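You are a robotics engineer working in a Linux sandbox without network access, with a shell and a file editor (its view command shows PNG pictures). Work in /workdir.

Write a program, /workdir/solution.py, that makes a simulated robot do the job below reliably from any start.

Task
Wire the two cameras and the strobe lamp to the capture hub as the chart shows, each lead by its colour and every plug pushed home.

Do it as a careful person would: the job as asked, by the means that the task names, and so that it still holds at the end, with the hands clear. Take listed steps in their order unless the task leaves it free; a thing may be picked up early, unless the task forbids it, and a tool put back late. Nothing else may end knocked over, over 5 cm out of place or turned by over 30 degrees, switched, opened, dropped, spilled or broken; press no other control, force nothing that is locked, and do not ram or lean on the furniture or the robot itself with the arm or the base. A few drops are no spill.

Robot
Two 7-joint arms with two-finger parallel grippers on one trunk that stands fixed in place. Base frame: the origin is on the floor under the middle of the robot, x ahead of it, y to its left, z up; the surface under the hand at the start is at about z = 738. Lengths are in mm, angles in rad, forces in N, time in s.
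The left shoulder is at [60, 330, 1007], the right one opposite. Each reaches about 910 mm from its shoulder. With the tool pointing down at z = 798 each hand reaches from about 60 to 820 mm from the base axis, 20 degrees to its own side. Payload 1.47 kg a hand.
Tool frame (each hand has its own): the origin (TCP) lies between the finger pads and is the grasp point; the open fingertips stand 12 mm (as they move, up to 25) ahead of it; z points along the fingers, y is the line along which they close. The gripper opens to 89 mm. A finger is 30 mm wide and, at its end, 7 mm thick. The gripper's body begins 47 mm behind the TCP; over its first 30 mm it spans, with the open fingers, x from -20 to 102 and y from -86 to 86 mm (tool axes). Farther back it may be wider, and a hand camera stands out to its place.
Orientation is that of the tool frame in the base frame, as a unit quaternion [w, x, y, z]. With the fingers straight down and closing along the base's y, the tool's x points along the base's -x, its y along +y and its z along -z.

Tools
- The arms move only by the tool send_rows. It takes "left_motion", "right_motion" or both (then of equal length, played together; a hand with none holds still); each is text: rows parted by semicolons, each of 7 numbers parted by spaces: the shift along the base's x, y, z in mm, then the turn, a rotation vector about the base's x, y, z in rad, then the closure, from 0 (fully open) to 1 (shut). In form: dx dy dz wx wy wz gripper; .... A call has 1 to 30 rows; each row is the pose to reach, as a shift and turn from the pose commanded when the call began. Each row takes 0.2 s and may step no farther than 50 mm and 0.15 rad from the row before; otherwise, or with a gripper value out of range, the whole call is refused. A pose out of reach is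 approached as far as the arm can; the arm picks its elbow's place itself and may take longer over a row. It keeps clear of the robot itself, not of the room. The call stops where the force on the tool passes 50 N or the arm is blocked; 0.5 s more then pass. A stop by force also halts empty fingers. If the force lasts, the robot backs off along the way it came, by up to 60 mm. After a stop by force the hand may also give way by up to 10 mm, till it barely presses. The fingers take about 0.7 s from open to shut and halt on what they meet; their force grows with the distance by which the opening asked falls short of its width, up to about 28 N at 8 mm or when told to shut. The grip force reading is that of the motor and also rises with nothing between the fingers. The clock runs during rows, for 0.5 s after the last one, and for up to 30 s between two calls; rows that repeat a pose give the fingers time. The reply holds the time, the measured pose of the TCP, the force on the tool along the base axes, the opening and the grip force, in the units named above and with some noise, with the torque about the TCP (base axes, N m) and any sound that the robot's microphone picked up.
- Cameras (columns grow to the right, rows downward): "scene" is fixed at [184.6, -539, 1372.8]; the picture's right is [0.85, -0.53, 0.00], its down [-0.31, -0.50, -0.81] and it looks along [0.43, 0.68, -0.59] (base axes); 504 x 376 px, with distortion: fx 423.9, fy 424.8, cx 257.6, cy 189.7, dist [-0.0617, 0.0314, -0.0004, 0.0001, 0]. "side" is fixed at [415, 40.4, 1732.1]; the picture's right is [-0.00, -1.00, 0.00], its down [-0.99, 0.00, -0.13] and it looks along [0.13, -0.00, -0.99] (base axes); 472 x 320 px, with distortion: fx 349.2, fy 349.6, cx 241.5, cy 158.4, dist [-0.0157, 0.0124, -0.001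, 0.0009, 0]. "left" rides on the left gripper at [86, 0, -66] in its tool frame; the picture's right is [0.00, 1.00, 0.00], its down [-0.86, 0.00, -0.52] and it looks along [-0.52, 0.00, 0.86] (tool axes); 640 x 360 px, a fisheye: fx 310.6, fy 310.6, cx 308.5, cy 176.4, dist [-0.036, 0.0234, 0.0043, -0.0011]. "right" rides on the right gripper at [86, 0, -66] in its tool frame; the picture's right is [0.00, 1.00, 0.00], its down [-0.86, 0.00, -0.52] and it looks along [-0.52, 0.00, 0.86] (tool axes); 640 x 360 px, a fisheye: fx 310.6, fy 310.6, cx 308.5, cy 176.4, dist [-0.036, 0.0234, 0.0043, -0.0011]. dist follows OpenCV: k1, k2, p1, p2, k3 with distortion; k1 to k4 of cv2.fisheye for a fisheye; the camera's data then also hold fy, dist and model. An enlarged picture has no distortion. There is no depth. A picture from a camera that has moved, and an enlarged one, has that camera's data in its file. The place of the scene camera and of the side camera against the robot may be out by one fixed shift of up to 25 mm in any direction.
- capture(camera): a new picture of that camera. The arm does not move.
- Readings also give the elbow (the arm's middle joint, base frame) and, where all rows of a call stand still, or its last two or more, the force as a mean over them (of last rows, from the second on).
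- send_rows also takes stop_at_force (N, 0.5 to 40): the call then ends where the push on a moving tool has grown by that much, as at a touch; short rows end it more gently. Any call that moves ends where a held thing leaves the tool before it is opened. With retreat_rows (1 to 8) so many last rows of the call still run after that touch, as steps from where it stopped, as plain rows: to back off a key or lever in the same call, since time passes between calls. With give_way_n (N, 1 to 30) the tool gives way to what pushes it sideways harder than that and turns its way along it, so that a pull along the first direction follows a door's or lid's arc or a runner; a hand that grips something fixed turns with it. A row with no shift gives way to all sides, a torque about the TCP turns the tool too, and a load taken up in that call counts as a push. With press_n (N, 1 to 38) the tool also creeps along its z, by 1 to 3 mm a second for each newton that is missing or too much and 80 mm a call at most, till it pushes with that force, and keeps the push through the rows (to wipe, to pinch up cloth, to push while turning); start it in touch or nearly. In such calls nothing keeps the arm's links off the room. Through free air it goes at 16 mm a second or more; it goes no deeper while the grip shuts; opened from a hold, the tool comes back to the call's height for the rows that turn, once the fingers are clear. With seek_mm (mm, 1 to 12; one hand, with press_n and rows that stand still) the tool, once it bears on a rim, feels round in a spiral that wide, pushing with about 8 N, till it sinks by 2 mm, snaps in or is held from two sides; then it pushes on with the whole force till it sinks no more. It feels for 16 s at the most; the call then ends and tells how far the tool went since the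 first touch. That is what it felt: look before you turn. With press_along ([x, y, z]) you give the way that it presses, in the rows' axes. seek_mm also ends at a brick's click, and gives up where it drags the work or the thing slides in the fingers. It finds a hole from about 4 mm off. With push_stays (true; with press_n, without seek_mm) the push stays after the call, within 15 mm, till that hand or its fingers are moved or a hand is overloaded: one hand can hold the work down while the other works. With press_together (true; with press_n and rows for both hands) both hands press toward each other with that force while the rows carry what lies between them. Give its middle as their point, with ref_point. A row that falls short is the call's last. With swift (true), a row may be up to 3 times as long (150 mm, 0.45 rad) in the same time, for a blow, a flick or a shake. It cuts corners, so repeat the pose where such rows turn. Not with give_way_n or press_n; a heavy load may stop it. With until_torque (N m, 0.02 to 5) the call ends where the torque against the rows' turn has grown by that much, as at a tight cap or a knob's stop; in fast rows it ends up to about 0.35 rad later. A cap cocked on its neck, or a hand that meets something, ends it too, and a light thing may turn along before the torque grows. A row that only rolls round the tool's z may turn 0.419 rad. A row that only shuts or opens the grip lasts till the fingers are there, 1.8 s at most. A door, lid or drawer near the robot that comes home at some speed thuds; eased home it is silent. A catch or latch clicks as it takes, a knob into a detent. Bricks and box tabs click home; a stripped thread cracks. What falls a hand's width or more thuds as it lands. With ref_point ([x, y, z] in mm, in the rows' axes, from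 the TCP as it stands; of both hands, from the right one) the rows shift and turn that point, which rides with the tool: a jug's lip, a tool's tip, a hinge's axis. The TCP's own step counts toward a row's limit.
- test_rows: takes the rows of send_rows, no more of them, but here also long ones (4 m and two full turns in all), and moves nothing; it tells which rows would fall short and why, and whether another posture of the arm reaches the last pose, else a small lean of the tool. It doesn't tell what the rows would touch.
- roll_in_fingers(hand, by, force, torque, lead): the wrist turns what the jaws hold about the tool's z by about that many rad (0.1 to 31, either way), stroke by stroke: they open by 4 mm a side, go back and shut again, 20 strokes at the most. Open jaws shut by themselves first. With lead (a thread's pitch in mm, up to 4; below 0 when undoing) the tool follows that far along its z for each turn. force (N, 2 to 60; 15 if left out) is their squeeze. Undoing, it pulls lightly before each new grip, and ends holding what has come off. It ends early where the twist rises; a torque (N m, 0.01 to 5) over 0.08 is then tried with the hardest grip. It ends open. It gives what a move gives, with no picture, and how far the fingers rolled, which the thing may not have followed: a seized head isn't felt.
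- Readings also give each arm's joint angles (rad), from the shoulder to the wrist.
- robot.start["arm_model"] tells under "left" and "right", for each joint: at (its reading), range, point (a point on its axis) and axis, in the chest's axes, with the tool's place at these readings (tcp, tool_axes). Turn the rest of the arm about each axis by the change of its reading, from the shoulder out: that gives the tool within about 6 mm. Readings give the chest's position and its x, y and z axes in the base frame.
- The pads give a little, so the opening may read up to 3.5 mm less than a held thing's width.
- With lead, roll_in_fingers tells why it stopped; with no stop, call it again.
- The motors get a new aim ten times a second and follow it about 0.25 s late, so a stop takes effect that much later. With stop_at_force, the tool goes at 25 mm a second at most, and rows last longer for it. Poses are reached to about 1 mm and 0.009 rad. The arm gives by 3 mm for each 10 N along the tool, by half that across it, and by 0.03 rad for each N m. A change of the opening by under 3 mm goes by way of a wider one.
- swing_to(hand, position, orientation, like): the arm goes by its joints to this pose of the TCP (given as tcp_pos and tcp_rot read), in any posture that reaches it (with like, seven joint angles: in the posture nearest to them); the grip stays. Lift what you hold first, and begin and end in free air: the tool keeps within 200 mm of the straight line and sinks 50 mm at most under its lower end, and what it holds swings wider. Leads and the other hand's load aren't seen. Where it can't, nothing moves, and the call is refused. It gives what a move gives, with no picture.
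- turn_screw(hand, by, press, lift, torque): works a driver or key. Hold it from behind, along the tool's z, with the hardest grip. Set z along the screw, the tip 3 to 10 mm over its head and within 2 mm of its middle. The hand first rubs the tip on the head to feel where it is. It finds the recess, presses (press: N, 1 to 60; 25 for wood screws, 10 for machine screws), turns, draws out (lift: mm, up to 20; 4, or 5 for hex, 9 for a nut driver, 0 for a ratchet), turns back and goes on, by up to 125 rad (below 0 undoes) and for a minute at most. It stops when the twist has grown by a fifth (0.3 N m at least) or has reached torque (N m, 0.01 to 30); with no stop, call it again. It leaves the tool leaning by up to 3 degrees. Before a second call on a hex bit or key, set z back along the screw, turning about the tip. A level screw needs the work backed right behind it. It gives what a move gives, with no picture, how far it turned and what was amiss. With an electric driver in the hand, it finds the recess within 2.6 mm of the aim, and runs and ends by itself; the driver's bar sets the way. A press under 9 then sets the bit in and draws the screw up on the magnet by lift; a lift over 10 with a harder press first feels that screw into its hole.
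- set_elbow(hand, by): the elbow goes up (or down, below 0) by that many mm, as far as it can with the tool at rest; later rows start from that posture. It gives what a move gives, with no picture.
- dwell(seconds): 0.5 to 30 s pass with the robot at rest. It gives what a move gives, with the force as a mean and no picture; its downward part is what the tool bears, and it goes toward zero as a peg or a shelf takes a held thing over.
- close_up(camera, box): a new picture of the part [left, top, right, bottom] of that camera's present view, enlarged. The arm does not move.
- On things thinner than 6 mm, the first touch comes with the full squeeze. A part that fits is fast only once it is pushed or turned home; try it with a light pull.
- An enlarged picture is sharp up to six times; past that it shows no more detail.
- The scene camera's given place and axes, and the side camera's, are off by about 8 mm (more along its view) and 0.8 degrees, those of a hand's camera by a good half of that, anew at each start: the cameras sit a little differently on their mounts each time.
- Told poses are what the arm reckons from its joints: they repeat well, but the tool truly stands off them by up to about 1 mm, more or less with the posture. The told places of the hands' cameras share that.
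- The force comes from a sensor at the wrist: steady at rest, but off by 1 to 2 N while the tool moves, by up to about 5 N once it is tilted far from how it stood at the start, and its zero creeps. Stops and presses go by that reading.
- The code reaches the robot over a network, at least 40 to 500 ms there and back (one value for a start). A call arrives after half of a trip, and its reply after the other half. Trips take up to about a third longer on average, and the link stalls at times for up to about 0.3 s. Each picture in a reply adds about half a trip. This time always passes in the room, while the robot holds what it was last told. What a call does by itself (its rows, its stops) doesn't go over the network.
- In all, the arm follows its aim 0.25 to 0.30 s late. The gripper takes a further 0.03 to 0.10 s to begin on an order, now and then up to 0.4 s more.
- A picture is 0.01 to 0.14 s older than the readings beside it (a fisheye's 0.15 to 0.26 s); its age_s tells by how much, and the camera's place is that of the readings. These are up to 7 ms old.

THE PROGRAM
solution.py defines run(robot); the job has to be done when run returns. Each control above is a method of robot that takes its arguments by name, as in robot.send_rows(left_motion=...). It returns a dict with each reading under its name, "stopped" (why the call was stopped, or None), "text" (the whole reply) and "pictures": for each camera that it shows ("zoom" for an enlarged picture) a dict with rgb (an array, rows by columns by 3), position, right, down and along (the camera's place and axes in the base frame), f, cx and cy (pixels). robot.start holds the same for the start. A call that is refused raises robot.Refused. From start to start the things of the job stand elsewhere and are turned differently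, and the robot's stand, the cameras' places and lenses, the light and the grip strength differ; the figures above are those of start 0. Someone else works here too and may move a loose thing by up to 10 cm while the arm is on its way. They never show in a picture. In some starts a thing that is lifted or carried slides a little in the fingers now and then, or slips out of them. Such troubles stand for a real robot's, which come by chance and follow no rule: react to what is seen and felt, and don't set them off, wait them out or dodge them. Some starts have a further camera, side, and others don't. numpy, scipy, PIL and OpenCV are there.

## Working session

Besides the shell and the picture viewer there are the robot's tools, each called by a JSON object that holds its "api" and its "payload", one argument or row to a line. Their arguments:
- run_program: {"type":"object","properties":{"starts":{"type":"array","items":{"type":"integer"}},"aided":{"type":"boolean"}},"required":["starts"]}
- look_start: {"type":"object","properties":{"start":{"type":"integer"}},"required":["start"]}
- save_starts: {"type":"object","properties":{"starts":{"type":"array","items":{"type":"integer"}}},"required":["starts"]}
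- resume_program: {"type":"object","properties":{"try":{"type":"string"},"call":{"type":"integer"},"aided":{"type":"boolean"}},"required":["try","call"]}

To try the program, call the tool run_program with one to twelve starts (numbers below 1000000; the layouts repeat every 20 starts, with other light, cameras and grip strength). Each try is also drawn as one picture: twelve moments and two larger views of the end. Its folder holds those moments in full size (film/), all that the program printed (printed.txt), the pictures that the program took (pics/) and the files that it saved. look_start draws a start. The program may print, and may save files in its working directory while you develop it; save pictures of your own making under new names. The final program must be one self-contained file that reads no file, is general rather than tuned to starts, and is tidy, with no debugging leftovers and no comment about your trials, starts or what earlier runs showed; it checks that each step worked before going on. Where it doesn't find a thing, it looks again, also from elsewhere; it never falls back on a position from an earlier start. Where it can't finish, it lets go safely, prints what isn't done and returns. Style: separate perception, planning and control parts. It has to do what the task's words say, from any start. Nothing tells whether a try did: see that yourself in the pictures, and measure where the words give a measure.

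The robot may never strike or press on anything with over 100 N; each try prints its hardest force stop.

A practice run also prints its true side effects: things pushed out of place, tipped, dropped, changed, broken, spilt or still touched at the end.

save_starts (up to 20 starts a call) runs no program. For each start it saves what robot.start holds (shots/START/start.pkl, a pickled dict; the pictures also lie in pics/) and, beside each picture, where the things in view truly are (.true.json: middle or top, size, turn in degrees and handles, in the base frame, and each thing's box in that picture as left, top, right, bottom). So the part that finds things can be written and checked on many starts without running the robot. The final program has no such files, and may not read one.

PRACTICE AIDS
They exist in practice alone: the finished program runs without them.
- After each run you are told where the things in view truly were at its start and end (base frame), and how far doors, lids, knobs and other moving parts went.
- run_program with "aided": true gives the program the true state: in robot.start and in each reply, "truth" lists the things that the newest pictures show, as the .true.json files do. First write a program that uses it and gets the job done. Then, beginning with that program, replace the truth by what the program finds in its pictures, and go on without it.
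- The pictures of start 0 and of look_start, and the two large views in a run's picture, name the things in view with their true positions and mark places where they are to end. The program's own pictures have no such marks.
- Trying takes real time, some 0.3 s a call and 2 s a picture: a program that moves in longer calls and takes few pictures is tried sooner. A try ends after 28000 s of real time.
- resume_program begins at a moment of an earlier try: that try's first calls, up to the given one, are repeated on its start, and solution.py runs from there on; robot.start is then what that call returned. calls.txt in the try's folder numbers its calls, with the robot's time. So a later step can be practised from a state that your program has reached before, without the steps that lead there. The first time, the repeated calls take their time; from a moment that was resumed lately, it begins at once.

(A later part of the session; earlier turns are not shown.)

```bash
cd /workdir/dev; cat p3_plan.py dbg.py off.py ortho.py
```

```text
# =============================================================================
# Planning
# =============================================================================

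CHART = {"red camera SYNC": "red", "hub SYNC A": "red", "red camera DATA": "green", "hub DATA A": "green",
         "hub DATA B": "orange", "blue camera DATA": "orange", "hub SYNC B": "blue", "blue camera SYNC": "blue",
         "hub FLASH": "yellow", "strobe FLASH": "yellow"}
ORDER = ["strobe FLASH", "hub FLASH", "hub SYNC B", "blue camera SYNC", "hub DATA B", "blue camera DATA",
         "red camera SYNC", "hub SYNC A", "hub DATA A", "red camera DATA"]

WORK_MIDDLE = {"left": 130.0, "right": -150.0}
OVER_PLUGS = BODY_HEIGHT + 2.0
FIRM_BACK = 30.0  # a plug held farther back than this can be moved, but not pushed home


def strain(hand, pose):
    """How near the arm is to the end of its reach or of its wrist's turn; up to 1 is comfortable."""
    shoulder = pose.local([60.0, 330.0 * SIDE[hand], 1007.0])
    wrist = np.r_[76 * shoulder[:2] / np.linalg.norm(shoulder[:2]), 247.0]
    bearing = np.arctan2(pose.at[1] - 330.0 * SIDE[hand], pose.at[0] - 60.0)
    inward = SIDE[hand] * wrap(bearing - pose.angles()[0])
    return max(np.linalg.norm(wrist - shoulder) / 632, 0.8 + 0.25 * inward, -inward / 2.4)


def view_pose(hand, at, yaw=0.0, pitch=0.0):
    """A pose at that place, leaning outward as far as the arm needs."""
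    poses = [Pose(at, attitude(yaw, pitch + lean)) for lean in np.arange(0, 0.55, 0.05)]
    return next((pose for pose in poses if strain(hand, pose) < 1), poses[-1])


@dataclass(frozen=True)
class Grasp:
    """How a plug is taken, in its own axes. The fingers come down at land and slide from there to the plug."""
    back: float = 21.0  # from the body's front to the middle of the pads
    slack: float = 12.0  # of the opening
    aside: float = 0.0
    level: float = 2.0  # of the fingertips over the table
    land: tuple = (0.0, 0.0)

    def hand(self, plug, pitch):
        rise = self.level - BODY_HEIGHT / 2 + PAD_HALF * abs(np.sin(pitch))
        tips = Pose(plug.place([-self.back, self.aside, 0]) + rise * UP, attitude(plug.angles()[0], pitch))
        return tips.moved(z=FINGER_REACH)

    def way_in(self, plug, pitch):
        """The hand's poses from where it comes down to where it closes."""
        last = self.hand(plug, pitch)
        if self.land[1]:
            over = last.shifted((OVER_PLUGS - self.level) * UP)
            return [over.shifted(self.land[1] * plug.axes[:, 1]), over, last]
        return [last.shifted(self.land[0] * plug.axes[:, 0]), last]


def hits_fixtures(hand, opening, row, wired):
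    """Whether the hand would meet a device or a seated plug at this pose or on its way down to it."""
    half = opening / 2
    parts = [(PAD_HALF, half + PAD_THICKNESS, 0), (BOSS_HALF, half + BOSS_THICKNESS, BOSS_RISE),
             (14, half + 20, 44), (10, half + 36, 58), (10, half + 58, 64), (26, 62, 72)]
    points = hand.place([[x * length, y * width, rise - FINGER_REACH] for length, width, rise in parts
                         for x in np.linspace(-1, 1, 5) for y in np.linspace(-1, 1, 7)])
    x, y, z = (row.local(points) + [0, 0, SOCKET_HEIGHT]).T
    hit = False
    for middle, width in DEVICES.values():
        hit |= (np.abs(y - middle) < width / 2 + 2) & ((x > -2) & (z < DEVICE_HEIGHT + 2) | (x > -FLANGE - 1) & (z < 7))
    for name in wired:
        hit |= (np.abs(y - SOCKETS[name][0]) < 10) & (x > -PLUG_LENGTH - 4) & (z < SOCKET_HEIGHT + 8)
    return hit.any()


def grasp_cost(grasp, width, clutter):
    """What the fingers would come down on, shut in or push aside, plus a little for an awkward grasp."""
    half = (width + grasp.slack) / 2

    def landing(x, y, level, under, between):
        cost = 2 * clutter.above(between, level, (x - PAD_HALF - 1, x + PAD_HALF + 1), (y - half, y + half))
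        for side in (-1, 1):
            inner, outer = y + side * (half - 0.5), y + side * (half + PAD_THICKNESS + 1)
            cost += clutter.above(under, level, (x - PAD_HALF - 1, x + PAD_HALF + 1), (inner, outer))
            cost += 0.3 * clutter.above(under, level + BOSS_RISE, (x - BOSS_HALF, x + BOSS_HALF),
                                        (outer, y + side * (half + BOSS_THICKNESS)))
        return cost

    x, y, (along, across) = -grasp.back, grasp.aside, grasp.land
    if across:
        cost = landing(x, y + across, OVER_PLUGS + 1.5, clutter.all, clutter.all)
        cost += landing(x, y, grasp.level, clutter.low, clutter.low)
    else:
        cost = landing(x + along, y, grasp.level, clutter.all, clutter.foreign)
        if along:
            lanes = sorted([x + along - np.sign(along) * PAD_HALF, x - np.sign(along) * PAD_HALF])
            cost += 0.1 * sum(clutter.above(clutter.low, grasp.level, lanes, (y + side * half, y + side * (half + PAD_THICKNESS)))
                              for side in (-1, 1))
    cost += 20 * any(grasp.land) + 0.6 * abs(along) + abs(across) + (15 if along > 0 else 0)
    cost += 2 * abs(grasp.back - 21) + 2 * (12 - grasp.slack) + 2 * abs(grasp.aside) + 12 * (grasp.level - 2)
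    return cost + 100 * (grasp.back > FIRM_BACK)


def all_grasps():
    lands = [(0.0, 0.0)] + [(float(x), 0.0) for x in (*range(-76, 0, 6), *range(8, 57, 6))]
    lands += [(0.0, float(y)) for y in range(-32, 33, 4) if y]
    for back, (slack, aside), level, land in itertools.product(
            (21.0, 25.0, 30.0, 36.0, 41.0), ((12.0, 0.0), (7.0, 0.0), (4.5, 0.0), (7.0, 1.5), (7.0, -1.5)), (2.0, 4.5), lands):
        yield Grasp(back, slack, aside, level, land)


def choose_grasp(colour, plug, hand, pitch, clutter, row, wired, failed):
    """The cheapest grasp that keeps off the fixtures and is unlike those that failed, and its cost."""
    width = BODY_WIDTH[LEADS[colour]]
    costs = {grasp: grasp_cost(grasp, width, clutter) + 150 * sum(
        abs(grasp.back - other.back) < 6 and np.abs(np.subtract(grasp.land, other.land)).max() < 10 for other in failed)
        for grasp in all_grasps()}
    for grasp in sorted(costs, key=costs.get):
        way = grasp.way_in(plug, pitch)
        if all(strain(hand, pose) < 1.02 and not hits_fixtures(pose, width + grasp.slack, row, wired) for pose in way):
            return grasp, costs[grasp]
    return None, np.inf


def choose_hand(plug, socket, hands):
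    """The hand, and the least lean of it, with which the plug can be taken and pushed home."""
    for pitch in np.arange(0, 0.36, 0.05):
        grasp = Grasp().hand(plug, pitch)
        seated = socket.moved(8.0) * plug.inverse() * grasp
        for hand in hands:
            if max(strain(hand, pose) for pose in (grasp, grasp.shifted(60 * UP), seated, seated.shifted(40 * UP))) < 1:
                return hand, pitch
    return None


def choose_rest(colour, plug, hand, held, clutter, row, wired, socket):
    """A free place near the plug to lay it down, from where it can be taken well."""
    width, best, lowest = BODY_WIDTH[LEADS[colour]], None, np.inf
    heading = wrap(plug.angles()[0] - row.angles()[0])
    heights = np.float32(clutter.all)
    patch = level_grid(np.arange(-50.0, 16, 2), np.arange(-28.0, 29, 2), 0.0)
    for x, y, share in itertools.product(range(-60, 31, 10), range(-40, 41, 10), (0.0, 0.5, 1.0)):
        rest = Pose(plug.place([x, y, 0]), attitude(plug.angles()[0] - share * heading)).moved(0)
        cells = clutter.frame.local(rest.place(patch))[..., 1::-1] - [clutter.YS[0], clutter.XS[0]]
        cost = (sample(heights, cells) > 0).sum() + 0.3 * np.hypot(x, y) + 10 * abs(heading) * (1 - share)
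        if cost < lowest and row.local(rest.at)[0] < -30 and strain(hand, rest * held.inverse()) < 1.02:
            if not hits_fixtures(rest * held.inverse(), width + 12, row, wired):
                cost += 200 * (choose_hand(rest, socket, SIDE) is None)
                cost += 200 * hits_fixtures(Grasp().hand(rest, 0.0), width + 12, row, wired)
                if cost < lowest:
                    best, lowest = rest, cost
    return best


np.set_printoptions(suppress=True, precision=1, linewidth=250)
_N = [0]


def note(*words):
    with open("log.txt", "a") as f:
        print(*[round(float(w), 2) if isinstance(w, float) else w for w in words], file=f)


def keep(clutter, grasp, colour):
    im = np.uint8(np.clip(np.dstack([clutter.low * 12, clutter.foreign * 5.5, clutter.all * 5.5]), 0, 255))
    im = cv2.resize(im, None, fx=2, fy=2, interpolation=cv2.INTER_NEAREST)
    if grasp:
        h = (BODY_WIDTH[LEADS[colour]] + grasp.slack) / 2
        for (dx, dy), col in ((grasp.land, (255, 255, 0)), ((0, 0), (255, 255, 255))):
            for s in (-1, 1):
                x, y = -grasp.back + dx - clutter.XS[0], grasp.aside + dy - clutter.YS[0]
                cv2.rectangle(im, (int(2 * (y + s * h)), int(2 * (x - 16))), (int(2 * (y + s * (h + 6.5))), int(2 * (x + 16))), col, 1)
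    _N[0] += 1
    cv2.imwrite(f"clutter{_N[0]:02d}_{colour}.png", im)
"""offline helpers"""
import json,glob,pickle,sys,time,os,re
exec(open('/workdir/dev/p1_base.py').read()+open('/workdir/dev/p2_see.py').read())
for _f in ('p3_plan.py',):
    if os.path.exists('/workdir/dev/'+_f): exec(open('/workdir/dev/'+_f).read())
np.set_printoptions(suppress=True,precision=2,linewidth=200)
def load(f):
    d=json.load(open(f[:-4]+'.json')); d['rgb']=cv2.imread(f)[:,:,::-1].copy(); return d
def draw(view,pose,kind,im=None,col=(255,0,255)):
    im=np.uint8(view.rgb).copy() if im is None else im
    for u in view.project(pose.place(outline(view,pose,kind)[0])): cv2.circle(im,tuple(int(round(x*4)) for x in u),4,col,-1,cv2.LINE_AA,2)
    return im
def save(tiles,cols,name='m',w=None):
    tiles=[np.uint8(t) for t in tiles]
    if w: tiles=[cv2.resize(t,(w,int(w*t.shape[0]/t.shape[1])),interpolation=cv2.INTER_AREA) for t in tiles]
    H=max(t.shape[0] for t in tiles); W=max(t.shape[1] for t in tiles)
    out=np.zeros((H*((len(tiles)+cols-1)//cols),W*cols,3),np.uint8)
    for i,t in enumerate(tiles): out[i//cols*H:i//cols*H+t.shape[0],i%cols*W:i%cols*W+t.shape[1]]=t
    cv2.imwrite(f'/workdir/tmp/{name}.png',out[:,:,::-1])
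from off import *
run=sys.argv[1]; face=float(sys.argv[2]); hub=float(sys.argv[3]); 
fs=sorted(glob.glob(f'/workdir/runs/{run}*/pics/*_right.png')+glob.glob(f'/workdir/runs/{run}*/pics/*_left.png'))
fs=[f for f in fs if not os.path.basename(f).startswith('000')]
if len(sys.argv)>4: fs=fs[int(sys.argv[4]):int(sys.argv[5])]
T=[]
for f in fs:
    v=View(load(f))
    c=np.clip(v.told.at[1],hub-130,hub+70)
    im=v.sample(v.rgb,level_grid(np.arange(face+50,face-260,-0.8),np.arange(c+235,c-235,-0.8),747.))
    im=np.uint8(im).copy(); cv2.putText(im,os.path.basename(f),(5,im.shape[0]-8),0,0.6,(255,0,255),1); T.append(im)
save(T,3)
```

```bash
cd /workdir/dev; cat p4_act.py
```

```text
# =============================================================================
# Control
# =============================================================================

class Trouble(Exception):
    """A step did not work; the hand is empty and clear again."""


class Path:
    """Poses and openings for an arm, one for each row."""

    def __init__(self, arm):
        self.rows = [(arm.aim, arm.opening)]

    @property
    def end(self):
        return self.rows[-1][0]

    def to(self, pose, step=45.0, opening=None):
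        start, was = self.rows[-1]
        shift, turn = pose.at - start.at, Rotation.from_matrix(pose.axes @ start.axes.T).as_rotvec()
        count = int(max(np.linalg.norm(shift) / step, np.linalg.norm(turn) / 0.14)) + 1
        for part in np.arange(1, count + 1) / count:
            between = Pose(start.at + part * shift, Rotation.from_rotvec(part * turn).as_matrix() @ start.axes)
            self.rows.append((between, was if opening is None else opening))
        return self

    def by(self, shift, step=45.0):
        return self.to(self.end.shifted(shift), step)

    def up_to(self, height, step=45.0):
        return self.by((height - self.end.at[2]) * UP, step) if height > self.end.at[2] + 1 else self

    def hold(self, opening=None):
        return self.to(self.end, opening=opening)


class Arm:
    """One arm with its gripper and camera. aim is the pose that it was last told to take."""
    TOOL_IN_HAND = np.diag([-1.0, 1.0, -1.0])

    def __init__(self, robot, hand):
        self.robot, self.hand, self.reading = robot, hand, robot.start
        self.aim, self.opening = self.pose, self.width
        self.mount, self.ground = np.zeros(6), TABLE_TINT
        self.first_view = View(robot.start["pictures"][hand])
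        self.camera = self.pose.inverse() * self.first_view.told
        self.row = None  # the row of devices as this arm has measured it

    @property
    def pose(self):
        w, x, y, z = self.reading[self.hand + "_tcp_rot"]
        axes = Rotation.from_quat([x, y, z, w]).as_matrix() @ self.TOOL_IN_HAND
        return Pose(np.array(self.reading[self.hand + "_tcp_pos"], float), axes)

    @property
    def force(self):
        return np.array(self.reading[self.hand + "_ft_force"], float)

    @property
    def width(self):
        return self.reading[self.hand + "_gripper_width"]

    @property
    def table(self):
        return self.row.at[2] - SOCKET_HEIGHT

    def path(self):
        return Path(self)

    def follow(self, path, pressing=False, **guard):
        """Sends the path's rows; tells whether the arm got through them without a stop."""
        for first in range(1, len(path.rows), 30):
            rows = path.rows[first:first + 30]
            motion = ";".join(" ".join(f"{value:.4f}" for value in (
                *(pose.at - self.aim.at), *Rotation.from_matrix(pose.axes @ self.aim.axes.T).as_rotvec(),
                np.clip(1 - opening / FULL_OPENING, 0, 1))) for pose, opening in rows)
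            self.reading = self.robot.send_rows(**{self.hand + "_motion": motion}, **guard)
            self.aim, self.opening = rows[-1]
            miss = self.aim.inverse() * self.pose
            miss = np.r_[miss.at, Rotation.from_matrix(miss.axes).as_rotvec()]
            free = not pressing and np.linalg.norm(self.force) < 4
            if self.reading["stopped"] or free and np.linalg.norm(miss / np.repeat([4, 0.04], 3)) > 1:
                note("   halt", self.reading["stopped"], miss, self.force)
                self.aim = self.pose
                return False
            if free:
                self.aim = self.aim.nudged(0.15 * miss)
        return True

    def swing(self, pose, like):
        x, y, z, w = Rotation.from_matrix(pose.axes @ self.TOOL_IN_HAND).as_quat()
        self.reading = self.robot.swing_to(hand=self.hand, position=pose.at.tolist(), orientation=[w, x, y, z], like=like)
        self.aim = self.pose

    def look(self):
        return View(self.robot.capture(camera=self.hand)["pictures"][self.hand], self.mount, self.ground)

    def look_at(self, point, width):
        """An enlarged picture that shows so many mm around a point."""
        camera = (self.pose * self.camera).nudged(self.mount)
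        limits = np.array(self.first_view.rgb.shape[1::-1])
        size = int(min(width * self.first_view.focal[0] / np.linalg.norm(point - camera.at), limits.min()))
        corner = np.clip(self.first_view.project(point, camera) - size / 2, 0, limits - size).astype(int)
        reply = self.robot.close_up(camera=self.hand, box=[*corner.tolist(), *(corner + size).tolist()])
        return View(reply["pictures"]["zoom"], self.mount, self.ground)


class Job:
    def __init__(self, robot):
        self.arms = {hand: Arm(robot, hand) for hand in SIDE}
        self.row, self.active = None, None
        self.wired = set()
        self.failed = {name: [] for name in SOCKETS}

    @property
    def table(self):
        return self.row.at[2] - SOCKET_HEIGHT

    # ---- getting about ----

    def travel(self, arm, pose, opening=None):
        """Goes to a pose above the things on the table."""
        arm.follow(arm.path().up_to(self.table + 105).to(pose, opening=opening).hold())

    def rest_pose(self, hand):
        return Pose(np.array([350.0, 400.0 * SIDE[hand], 1000.0]), attitude(0.3 * SIDE[hand]))

    def use(self, hand):
        """That hand's arm, ready for work, with the other one out of its way."""
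        arm = self.arms[hand]
        if hand != self.active:
            for other in self.arms.values():
                if other is not arm:
                    self.travel(other, self.rest_pose(other.hand))
            self.active = hand
        if arm.row is None:
            self.calibrate(arm)
        return arm

    def survey(self, arm, along):
        self.travel(arm, view_pose(arm.hand, self.row.place([-170.0, along, 260.0 - SOCKET_HEIGHT])), FULL_OPENING)
        return arm.look()

    # ---- measuring the bench ----

    def prepare(self):
        self.row = find_row([arm.first_view for arm in self.arms.values()], TABLE_GUESS)
        for hand, arm in self.arms.items():
            arm.ground = table_tint(arm.first_view, self.row)
            if arm.reading[hand + "_joint angles"][6] > 0:
                arm.swing(self.rest_pose(hand), [0.0, -0.3, 0.0, 2.1, 0.0, 1.3, -2.7])

    def see_fingers(self, arm):
        for back, aside in itertools.product((190.0, 230.0), (0.0, -30.0, -60.0)):
            along = WORK_MIDDLE[arm.hand] + aside * SIDE[arm.hand]
            self.travel(arm, view_pose(arm.hand, self.row.place([-back, along, 70.0])), 0.0)
            view = arm.look_at(arm.pose.place(FINGER_CORNERS.mean(0)), 66)
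            pixels = find_finger_corners(view, arm.pose)
            if pixels is not None:
                return view, arm.pose.place(FINGER_CORNERS), pixels
        raise Trouble("the camera does not show the fingertips")

    def see_sockets(self, arm):
        sightings, along = [], WORK_MIDDLE[arm.hand] + 20 * SIDE[arm.hand]
        for back, aside, up in ((50, 0, 60), (110, -30, 140), (130, -60, 65), (60, 30, 100), (90, -90, 100)):
            self.travel(arm, view_pose(arm.hand, self.row.place([-back, along + aside * SIDE[arm.hand], up])), FULL_OPENING)
            view = arm.look_at(self.row.place([0, along + aside * SIDE[arm.hand], 0]), 190 if up > 80 else 170)
            pixels = find_sockets(view, self.row, 18.0)
            if len(pixels) > 1:
                sightings.append((view, pixels))
            if len(sightings) == 3:
                return sightings
        raise Trouble("the sockets are not found")

    def feel_table(self, arm, row):
        along = WORK_MIDDLE[arm.hand]
        spot = clear_spot(self.survey(arm, along), row, along)
        touch = view_pose(arm.hand, spot + SHUT_REACH * UP)
        self.travel(arm, touch.shifted(80 * UP), 0.0)
        arm.follow(arm.path().to(touch.shifted(3 * UP), 25))
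        free, table = arm.force[2], None
        for depth in (5.0, 2.0, 2.0):
            arm.follow(arm.path().by(-depth * UP, 2).hold().hold(), pressing=True)
            if arm.force[2] - free > 2:
                table = min(arm.pose.place([x, 0, -SHUT_REACH])[2] for x in (-13.5, 13.5))
                break
        note("table", arm.hand, spot, table, arm.force)
        return table

    def calibrate(self, arm):
        """Measures the camera's mount and the row by sight, and the table's height by touch."""
        fingers, sightings = self.see_fingers(arm), self.see_sockets(arm)
        arm.mount, row = fit_rig(fingers, sightings, self.row)
        arm.mount, arm.row = fit_rig(fingers, sightings, self.row, self.feel_table(arm, row))
        note("rig", arm.hand, [len(s[1]) for s in sightings], arm.mount[:3], np.degrees(arm.mount[3:]), arm.row.at, np.degrees(arm.row.angles()[0]))
        self.row = arm.row

    # ---- one plug ----

    def study(self, arm, colour, plug, pitch, survey, neighbours, name):
        """Looks closely at a plug on the table; gives its pose, what lies around it and the grasp for it."""
        views, yaw = [], plug.angles()[0]
        for ahead, aside, up in ((0.0, 0.0, 125.0), (-35.0, 45.0 * SIDE[arm.hand], 100.0)):
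            at = Pose(plug.at, attitude(yaw)).place([ahead, aside, up])
            self.travel(arm, view_pose(arm.hand, at, yaw), FULL_OPENING)
            views.append(arm.look_at(plug.place([-32.0, 0, 8.0]), 135))
            lift = 0.3 if len(views) == 1 else 2.0
            fitted, share = fit_plug(views, colour, plug, np.array([5, 5, lift, 0.02, 0.04 * lift, 0.2]))
            if share < 0.45:
                raise Trouble(f"the {colour} plug is not where it was seen")
            plug = fitted
            level = Pose(np.r_[plug.at[:2], arm.table + BODY_HEIGHT / 2], attitude(plug.angles()[0]))
            clutter = Clutter([survey, *views], colour, plug, arm.table, neighbours)
            grasp, cost = choose_grasp(colour, level, arm.hand, pitch, clutter, arm.row, self.wired, self.failed[name])
            note(" study", arm.row.local(plug.at) + [0, 0, 38], np.degrees(plug.angles()), round(share, 2), grasp, round(cost))
            keep(clutter, grasp, colour)
            if cost < 15:
                break
        if grasp is None:
            raise Trouble(f"there is no room to take the {colour} plug")
        return level, clutter, grasp

    def let_go(self, arm, opening):
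        arm.follow(arm.path().hold(opening).up_to(self.table + 105, 30))

    def take(self, arm, colour, plug, pitch, grasp):
        """Takes the plug and draws it out the way the fingers came; gives its pose in the hand."""
        width = BODY_WIDTH[LEADS[colour]]
        way = grasp.way_in(plug, pitch)
        self.travel(arm, way[0].shifted((self.table + 85 - way[0].at[2]) * UP), width + grasp.slack)
        free = arm.force
        path = arm.path().to(way[0].shifted(20 * UP), 20).to(way[0], 7)
        for pose in way[1:] if any(grasp.land) else []:
            path.to(pose, 7)
        arrived = arm.follow(path.hold(), pressing=True, stop_at_force=10)
        note(" down", arm.pose.at - way[-1].at, arm.force - free)
        if not arrived and np.linalg.norm(arm.pose.at - way[-1].at) > 3 or arm.pose.at[2] - way[-1].at[2] + grasp.level > 6:
            self.let_go(arm, width + grasp.slack)
            raise Trouble(f"the fingers met something beside the {colour} plug")
        arm.follow(arm.path().hold(0.0), pressing=True)
        note(" closed", arm.width, arm.force - free)
        if abs(arm.width - width) > 1.2:
            self.let_go(arm, width + grasp.slack)
            raise Trouble(f"the fingers did not close on the {colour} plug alone")
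        held = arm.pose.inverse() * plug
        return Pose(held.at * [1, 0, 1], attitude(0, held.angles()[1]))

    def way_out(self, arm, plug, grasp):
        along, across = grasp.land
        path = arm.path()
        if across:
            path.by(8 * UP, 10).by(across * plug.axes[:, 1], 15)
        elif along:
            path.by(2 * UP).by((along - 20 if along < 0 else along) * plug.axes[:, 0], 15)
        return path

    def carry(self, arm, path, goal):
        """Carries the held plug over the seated ones to the hand's goal; where it snags, puts it back."""
        start, ends = arm.aim, sorted(arm.row.local([path.end.at, goal.at])[:, 1])
        over = any(ends[0] - 30 < SOCKETS[name][0] < ends[1] + 30 for name in self.wired)
        height = max(goal.at[2], self.table + (83 if over else 60))
        path.up_to(height, 20).to(goal.shifted((height - goal.at[2]) * UP), 25).to(goal, 15).hold()
        arrived = arm.follow(path, stop_at_force=5)
        note(" carried", arrived, arm.width, arm.force)
        if arm.width < 10:
            self.let_go(arm, 20.0)
            raise Trouble("the plug slipped out of the fingers")
        if not arrived and np.linalg.norm(arm.pose.at - goal.at) > 8:
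            reached = np.argmin([np.linalg.norm(pose.at - arm.pose.at) for pose, _ in path.rows])
            back = arm.path()
            for pose, _ in path.rows[reached::-1]:
                back.to(pose)
            arm.follow(back.to(start).hold(), pressing=True)
            self.let_go(arm, arm.width + 6)
            raise Trouble("the lead snagged")

    def plug_in(self, arm, colour, name, held):
        kind, socket = LEADS[colour], socket_pose(arm.row, name)
        tip, ahead = TIP_LENGTH[kind], socket.axes[:, 0]
        for attempt in range(3):
            view = arm.look_at(arm.pose.place(held.place([-12.0, 0, 0])), 72)
            plug, share = fit_plug([view], colour, arm.pose * held, np.array([3, 1, 3, 0.02, 0.05, 0.02]), held=True)
            seen = arm.pose.inverse() * plug
            centre = SocketPatch(view, socket, kind, 4.0).locate()
            note(" held", held.at, seen.at, np.degrees(seen.angles()), round(share, 2), "socket", None if centre is None else socket.local(centre))
            if share > 0.6:
                held = Pose(seen.place([tip, 0, 0]), attitude(0, seen.angles()[1])).moved(-tip)
            target = socket if centre is None else Pose(centre, socket.axes)
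            seat = target * held.inverse()
            path = arm.path().to(seat.shifted(-(tip + 3) * ahead), 10).hold().to(seat.shifted(ahead), 2.0)
            arm.follow(path, pressing=True, stop_at_force=14)
            gap = -target.local((arm.pose * held).at)
            note(" guarded", gap, arm.force, "snap" in arm.reading["text"])
            if gap[0] < tip - 3.5:
                break
            arm.follow(arm.path().by(-(tip + 10 - gap[0]) * ahead, 10).hold())
        else:
            arm.follow(arm.path().by(-28 * UP, 15))
            self.let_go(arm, BODY_WIDTH[kind] + 10)
            raise Trouble(f"the plug did not enter {name}")
        arm.follow(arm.path().by(((seat.at - arm.aim.at) @ ahead + 8) * ahead, 3).hold(), pressing=True)
        note(" pushed", -target.local((arm.pose * held).at), arm.force, "snap" in arm.reading["text"])
        arm.follow(arm.path().by(-7 * ahead).hold(BODY_WIDTH[kind] + 8).by(-2 * ahead).up_to(self.table + 105, 30))
        self.wired.add(name)

    def wire(self, name):
        """Puts a plug of the right colour into that socket, or else to a better place on the table."""
        colour = CHART[name]
        empty = [other for other in SOCKETS if CHART[other] == colour and other not in self.wired]
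        hands = ["left", "right"] if colour in ("red", "green") else ["right", "left"]
        arm = self.use(hands[0])
        survey = self.survey(arm, WORK_MIDDLE[arm.hand])
        loose = {lead: find_plugs(survey, lead, arm.row, sum(CHART[other] == lead for other in CHART if other not in self.wired))
                 for lead in LEADS}
        plugs = sorted(loose[colour], key=lambda plug: -plug.at[1])
        note(name, [(arm.row.local(p.at)[:2].round(), round(np.degrees(p.angles()[0]))) for p in plugs])
        if len(plugs) < len(empty):
            raise Trouble(f"a {colour} plug is not found")
        plug = plugs[empty.index(name)]
        neighbours = [(lead, other) for lead in loose for other in loose[lead] if other is not plug]
        direct = choose_hand(plug, socket_pose(arm.row, name), hands)
        hand, pitch = direct or choose_hand(plug, plug, hands) or (None, None)
        note(" hand", hand, pitch, bool(direct))
        if hand is None:
            raise Trouble(f"the {colour} plug is out of reach")
        arm = self.use(hand)
        plug, clutter, grasp = self.study(arm, colour, plug, pitch, survey, neighbours, name)
        self.failed[name].append(grasp)
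        held = self.take(arm, colour, plug, pitch, grasp)
        socket = socket_pose(arm.row, name)
        if direct and grasp.back <= FIRM_BACK:
            self.carry(arm, self.way_out(arm, plug, grasp), socket.moved(-TIP_LENGTH[LEADS[colour]] - 10) * held.inverse())
            self.failed[name].clear()
            self.plug_in(arm, colour, name, held)
        else:
            rest = choose_rest(colour, plug, hand, held, clutter, arm.row, self.wired, socket) or plug
            note(" relay", arm.row.local(rest.at), np.degrees(rest.angles()))
            goal = rest * held.inverse()
            arm.follow(self.way_out(arm, plug, grasp).by(8 * UP).to(goal.shifted(8 * UP), 15).to(goal, 5).hold(), pressing=True, stop_at_force=8)
            self.let_go(arm, BODY_WIDTH[LEADS[colour]] + 6)
            self.failed[name].clear()


def run(robot):
    job = Job(robot)
    job.prepare()
    for name in ORDER:
        for attempt in range(4):
            try:
                job.wire(name)
            except Trouble as trouble:
                note("TROUBLE", name, trouble)
            if name in job.wired:
                break
    job.survey(job.use("left"), 0.0)
    print("not wired:", [name for name in SOCKETS if name not in job.wired])
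```

```bash
cd /workdir/runs; ls; cat 010_start4/log.txt | cut -c1-230
```

```text
002_start1
003_start0
004_start0
005_start0
006_start0
007_start10
008_start1
008_start12
008_start3
008_start7
009_start0
010_start1
010_start10
010_start4
table right [ 666.3 -220.5  740. ] 739.27 [-0.6 -0.2  2.5]
rig right [2, 3, 3] [-1.7 -2.7  8. ] [-0.   0.  -0.2] [718.1 -70.5 777.4] 0.2
strobe FLASH [(array([-103., -128.]), 15), (array([ -88., -178.]), 15)]
 hand right 0.0 True
 study [ -88.4 -177.     7.8] [17.2  0.  -0.4] 1.0 Grasp(back=21.0, slack=12.0, aside=0.0, level=2.0, land=(0.0, 0.0)) 0
 down [-0.2  0.5 -0.5] [-0.1  0.   0.1]
 closed 14.8 [-0.3 -0.1  0.3]
 carried True 14.8 [-0.1 -0.1 -0.3]
 held [ 21.1   0.  -18.5] [ 20.9  -0.3 -17. ] [ 0.   0.9 -0.8] 1.0 socket [ 0.   1.3 -0.1]
   halt stopped in row 9 (right hand): the force on the tool changed by as much as was asked; the commanded pose now lies on the row's line, as far along as the tool got [-3.  -0.1  1.  -0.   0.   0. ] [ 4.   0.5 -0.1]
 guarded [ 2.  0. -1.] [ 4.   0.5 -0.1] False
 pushed [ 0.5 -0.1 -0.9] [-19.1  -0.8   7.9] True
hub FLASH [(array([-106., -124.]), 60)]
 hand None None False
TROUBLE hub FLASH the yellow plug is out of reach
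hub FLASH [(array([-106., -124.]), 60)]
 hand None None False
TROUBLE hub FLASH the yellow plug is out of reach
hub FLASH [(array([-106., -124.]), 60)]
 hand None None False
TROUBLE hub FLASH the yellow plug is out of reach
hub FLASH [(array([-106., -124.]), 60)]
 hand None None False
TROUBLE hub FLASH the yellow plug is out of reach
hub SYNC B [(array([-63., -20.]), 15), (array([-53., -73.]), 8)]
 hand right 0.0 True
 study [-63.8 -20.5   7.1] [10.7  0.4 -3.2] 0.93 Grasp(back=21.0, slack=12.0, aside=0.0, level=2.0, land=(0.0, 0.0)) 0
 down [-0.6 -0.  -0.3] [ 0.  -0.1  0.2]
 closed 14.8 [ 0.  -0.3  0.2]
 carried True 14.8 [-0.1  0.  -0.3]
 held [ 21.5  -0.  -18.2] [ 22.2  -0.3 -18. ] [ 0.   1.8 -0.2] 1.0 socket [-0.   0.4  0.4]
 guarded [ 2.9 -0.   0.5] [-9.9 -2.6  3.2] False
 pushed [-2.6 -0.1  0.5] [-15.5  -4.4   4.2] True
blue camera SYNC [(array([-30., -86.]), 0)]
 hand right 0.0 True
 study [-33.  -85.1   7.4] [1.7 0.6 0.2] 1.0 Grasp(back=21.0, slack=12.0, aside=0.0, level=2.0, land=(0.0, 0.0)) 0
 down [-0.2 -0.5  0.2] [ 0.1 -0.2  0.2]
 closed 14.8 [-0.1 -0.2  0.1]
 carried True 14.8 [-0.2 -0.2 -0.2]
 held [ 21.2   0.  -18.7] [ 20.5  -0.  -15.8] [0.1 2.5 0. ] 0.58 socket [0.  0.5 0.3]
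 guarded [ 2.6 -0.2  0.1] [-9.5 -1.6  2.3] False
 pushed [ 0.  -0.2  0. ] [-21.5  -2.9   6.7] True
hub DATA B [(array([-104., -256.]), 0), (array([-100., -304.]), 8)]
 hand right 0.0 True
 study [-105.4 -253.4    8. ] [ 5.6 -0.3  0.1] 1.0 Grasp(back=21.0, slack=12.0, aside=0.0, level=2.0, land=(0.0, 0.0)) 0
 down [0.2 0.1 0.1] [-0.2 -0.2  0. ]
 closed 17.2 [-0.3  0.  -0.1]
 carried True 17.2 [-0.2 -0.3 -0.2]
 held [ 20.9  -0.  -18.4] [ 20.9  -0.5 -17.5] [-0.  1.  0.] 1.0 socket [-0.   0.1  0.9]
   halt stopped in row 12 (right hand): the force on the tool changed by as much as was asked; the commanded pose now lies on the row's line, as far along as the tool got [-4.7  0.3  0.3 -0.   0.  -0. ] [-0.4 -0.4 -0.2]
 guarded [ 3.8 -0.2 -0.3] [-0.4 -0.4 -0.2] False
 pushed [-0.3 -0.3  0.3] [-22.3  -7.3   5.3] True
blue camera DATA [(array([ -83., -236.]), -60)]
 hand right 0.0 True
 study [ -85.1 -231.8    7.9] [-60.7  -0.6  -0.1] 0.97 Grasp(back=21.0, slack=12.0, aside=0.0, level=2.0, land=(0.0, 0.0)) 0
 down [-0.1 -0.2  0. ] [ 0.2 -0.1  0. ]
 closed 17.2 [ 0.  -0.1  0.1]
 carried True 17.2 [-0.2 -0.2 -0.1]
 held [ 21.    0.  -18.7] [ 21.8  -0.6 -18. ] [-0.5 -1.6 -0.2] 1.0 socket [-0.   0.4 -0.1]
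   halt stopped in row 12 (right hand): the force on the tool changed by as much as was asked; the commanded pose now lies on the row's line, as far along as the tool got [-3.2 -0.1  0.9  0.  -0.   0. ] [ 3.3  0.  -1. ]
 guarded [ 2.2 -0.  -0.8] [ 3.3  0.  -1. ] False
 pushed [ 0.1  0.1 -0.8] [-19.8  -3.5   7.2] True
table left [660.3  60.  740.6] 740.17 [-1.1  0.7  3.4]
rig left [2, 4, 2] [ 2.3  1.  -8.6] [ 0.   0.3 -0. ] [718.4 -70.2 778.2] -0.1
red camera SYNC [(array([-60.,  74.]), 0), (array([-64.,  19.]), -8)]
 hand left 0.0 True
 study [-60.5  73.8   7. ] [-3.7  0.5 -2.8] 0.78 Grasp(back=21.0, slack=12.0, aside=0.0, level=2.0, land=(0.0, 0.0)) 0
 down [0.1 0.3 0.6] [-0.1  0.1  0.2]
 closed 14.8 [-0.2  0.1  0.2]
 carried True 14.8 [0.1 0.1 0.3]
 held [ 20.9  -0.  -18.8] [ 19.9  -0.5 -12.7] [0.  6.6 0.1] 0.53 socket [0.  0.1 0.3]
 guarded [ 3.3 -0.6  0.1] [-12.3   3.1   4.8] False
 pushed [-0.5 -0.5  0.1] [-20.8   4.3   7.9] True
hub SYNC A [(array([-65.,  19.]), -53)]
 hand right 0.05 True
 study [-67.4  22.5   7.5] [-52.6  -0.1  -0.6] 0.88 Grasp(back=21.0, slack=12.0, aside=0.0, level=2.0, land=(0.0, 0.0)) 0
 down [-0.6 -0.1 -0.1] [ 0.2 -0.1  0.1]
 closed 14.8 [ 0.  -0.1  0. ]
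 carried True 14.8 [-0.2 -0.2 -0.1]
 held [ 21.4   0.  -20.4] [ 22.4  -0.5 -19.9] [-0.5 -2.4  0.7] 1.0 socket [-0.   0.2  0.5]
 guarded [5.1 0.1 0.1] [-5.  -0.8  1. ] False
 pushed [4.2 0.3 0.2] [-7.3 -0.8  1.2] False
   halt None [-9.6 -0.7  0.2  0.  -0.   0. ] [ 0.  -0.3 -0.1]
hub DATA A [(array([-109.,  182.]), 7), (array([-102.,  137.]), 7)]
 hand left 0.1 True
 study [-103.3  137.1    7. ] [ 7.5 -0.1  0. ] 0.99 Grasp(back=21.0, slack=12.0, aside=0.0, level=2.0, land=(0.0, 0.0)) 0
 down [ 0.6  0.4 -0.3] [0.1 0.  0.1]
 closed 16.8 [0.1 0.  0.2]
 carried True 16.8 [0.3 0.3 0. ]
 held [ 20.6  -0.  -21.9] [ 21.5  -0.6 -22.1] [-0.1 -5.   0.3] 1.0 socket [0.  0.1 1. ]
 guarded [3.  0.3 0.5] [-11.1   3.4   2.9] False
 pushed [-1.3  0.1  0.8] [-18.6   4.8   5.5] True
red camera DATA [(array([-94., 197.]), 30)]
 hand left 0.0 True
TROUBLE red camera DATA the green plug is not where it was seen
red camera DATA [(array([-94., 197.]), 30)]
 hand left 0.0 True
TROUBLE red camera DATA the green plug is not where it was seen
red camera DATA [(array([-94., 197.]), 30)]
 hand left 0.0 True
TROUBLE red camera DATA the green plug is not where it was seen
red camera DATA [(array([-95., 197.]), 30)]
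 hand left 0.0 True
TROUBLE red camera DATA the green plug is not where it was seen
```

```bash
cd /workdir/runs; cat 010_start1/log.txt | cut -c1-200; ls 010_start4/pics | grep png | tr '\n' ' '
```

```text
table right [ 405.6 -130.8  740.8] 740.17 [-1.1 -1.3  4.3]
rig right [2, 4, 3] [-5.9  1.5  3.5] [-0.1 -0.3  0. ] [569.1  79.6 778.3] 0.21
strobe FLASH [(array([ -70., -121.]), -7), (array([ -74., -172.]), -7)]
 hand right 0.0 True
 study [ -74.9 -170.     7.5] [-4.2  0.2 -0.4] 1.0 Grasp(back=21.0, slack=12.0, aside=0.0, level=2.0, land=(0.0, 0.0)) 0
 down [-0.1  0.3  0.3] [-0.2 -0.1  0.1]
 closed 14.9 [0.  0.1 0.2]
 carried True 14.9 [-0.3 -0.1 -0.2]
 held [ 21.2  -0.  -18.5] [ 20.3  -0.4 -18.3] [-0.2  1.6 -0.6] 1.0 socket [ 0.   1.3 -0.6]
   halt stopped in row 9 (right hand): the force on the tool changed by as much as was asked; the commanded pose now lies on the row's line, as far along as the tool got [-4.8  0.   0.8 -0.   0.  -0. 
 guarded [ 3.9  0.1 -0.9] [ 0.4 -0.5 -0.5] False
 pushed [ 0.4  0.2 -0.7] [-19.5  -2.3  11.6] True
hub FLASH [(array([ -73., -115.]), 53)]
 hand right 0.0 True
 study [ -72.  -115.3    7. ] [51.2  0.4 -4.2] 1.0 Grasp(back=21.0, slack=12.0, aside=0.0, level=2.0, land=(0.0, 0.0)) 0
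 down [-0.2  0.2 -0.6] [ 0.  -0.4 -0.1]
 closed 14.9 [-0.2 -0.3  0. ]
 carried True 14.9 [-0.5 -0.6 -0.4]
 held [ 21.   -0.  -17.9] [ 20.2   0.3 -17.4] [ 0.4 -0.4  0. ] 1.0 socket [-0.   0.3 -0.9]
   halt stopped in row 9 (right hand): the force on the tool changed by as much as was asked; the commanded pose now lies on the row's line, as far along as the tool got [-5.8  0.1  0.8 -0.  -0.   0. 
 guarded [ 4.8 -0.2 -0.8] [-1.8 -1.   2.1] False
 pushed [ 1.  -0.5 -0.8] [-19.   -8.    8.6] True
hub SYNC B [(array([-38.,   2.]), -7), (array([-47., -50.]), -7)]
 hand right 0.0 True
 study [-40.9   2.7   6.4] [-9.1 -0.  -4.6] 0.73 Grasp(back=21.0, slack=12.0, aside=0.0, level=2.0, land=(0.0, 0.0)) 0
 down [ 0.1 -0.1 -1. ] [-0.1  0.1 -0.3]
 closed 14.9 [ 0.   0.  -0.3]
 carried True 14.9 [-0.3 -0.1 -0.4]
 held [ 21.    0.  -17.3] [ 20.3  -0.2 -18.2] [-0.1  1.2  0.3] 0.81 socket [-0.  0. -1.]
 guarded [ 3.8 -0.  -0.2] [-10.8  -4.3   3.6] False
 pushed [-0.6 -0.3  0.1] [-15.7  -7.2   5.5] True
blue camera SYNC [(array([-25., -52.]), 15)]
 hand right 0.0 True
 study [-27.  -49.5   6.8] [19.  0. -2.] 0.98 Grasp(back=41.0, slack=12.0, aside=0.0, level=2.0, land=(-40.0, 0.0)) 186
 study [-26.3 -49.4   5.6] [18.6  1.8  0.6] 1.0 Grasp(back=41.0, slack=12.0, aside=0.0, level=2.0, land=(-34.0, 0.0)) 180
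 down [-2.4  1.  -1.4] [-3.8  0.4 -0.7]
 closed 7.2 [ 0.   0.  -0.1]
TROUBLE blue camera SYNC the fingers did not close on the blue plug alone
blue camera SYNC [(array([-14., -56.]), 0)]
 hand right 0.0 True
000_left.png 000_right.png 000_scene.png 000_side.png 004_zoom.png 006_zoom.png 008_zoom.png 011_zoom.png 013_right.png 020_right.png 022_zoom.png 029_zoom.png 035_right.png 038_right.png 040_right.png 043_right.png 045_right.png 048_zoom.png 055_zoom.png 061_right.png 064_zoom.png 071_zoom.png 077_right.png 079_zoom.png 087_zoom.png 093_right.png 095_zoom.png 102_zoom.png 109_zoom.png 111_zoom.png 113_zoom.png 116_zoom.png 118_left.png 124_left.png 126_zoom.png 132_zoom.png 138_left.png 142_zoom.png 147_zoom.png 154_left.png 157_zoom.png 162_zoom.png 168_left.png 170_zoom.png 172_left.png 175_zoom.png 177_left.png 179_zoom.png 181_left.png 183_zoom.png 185_left.png 
```

```bash
cd /workdir/dev; python3 ortho.py 010_start4 718 -70
```

```text
(no output)
```

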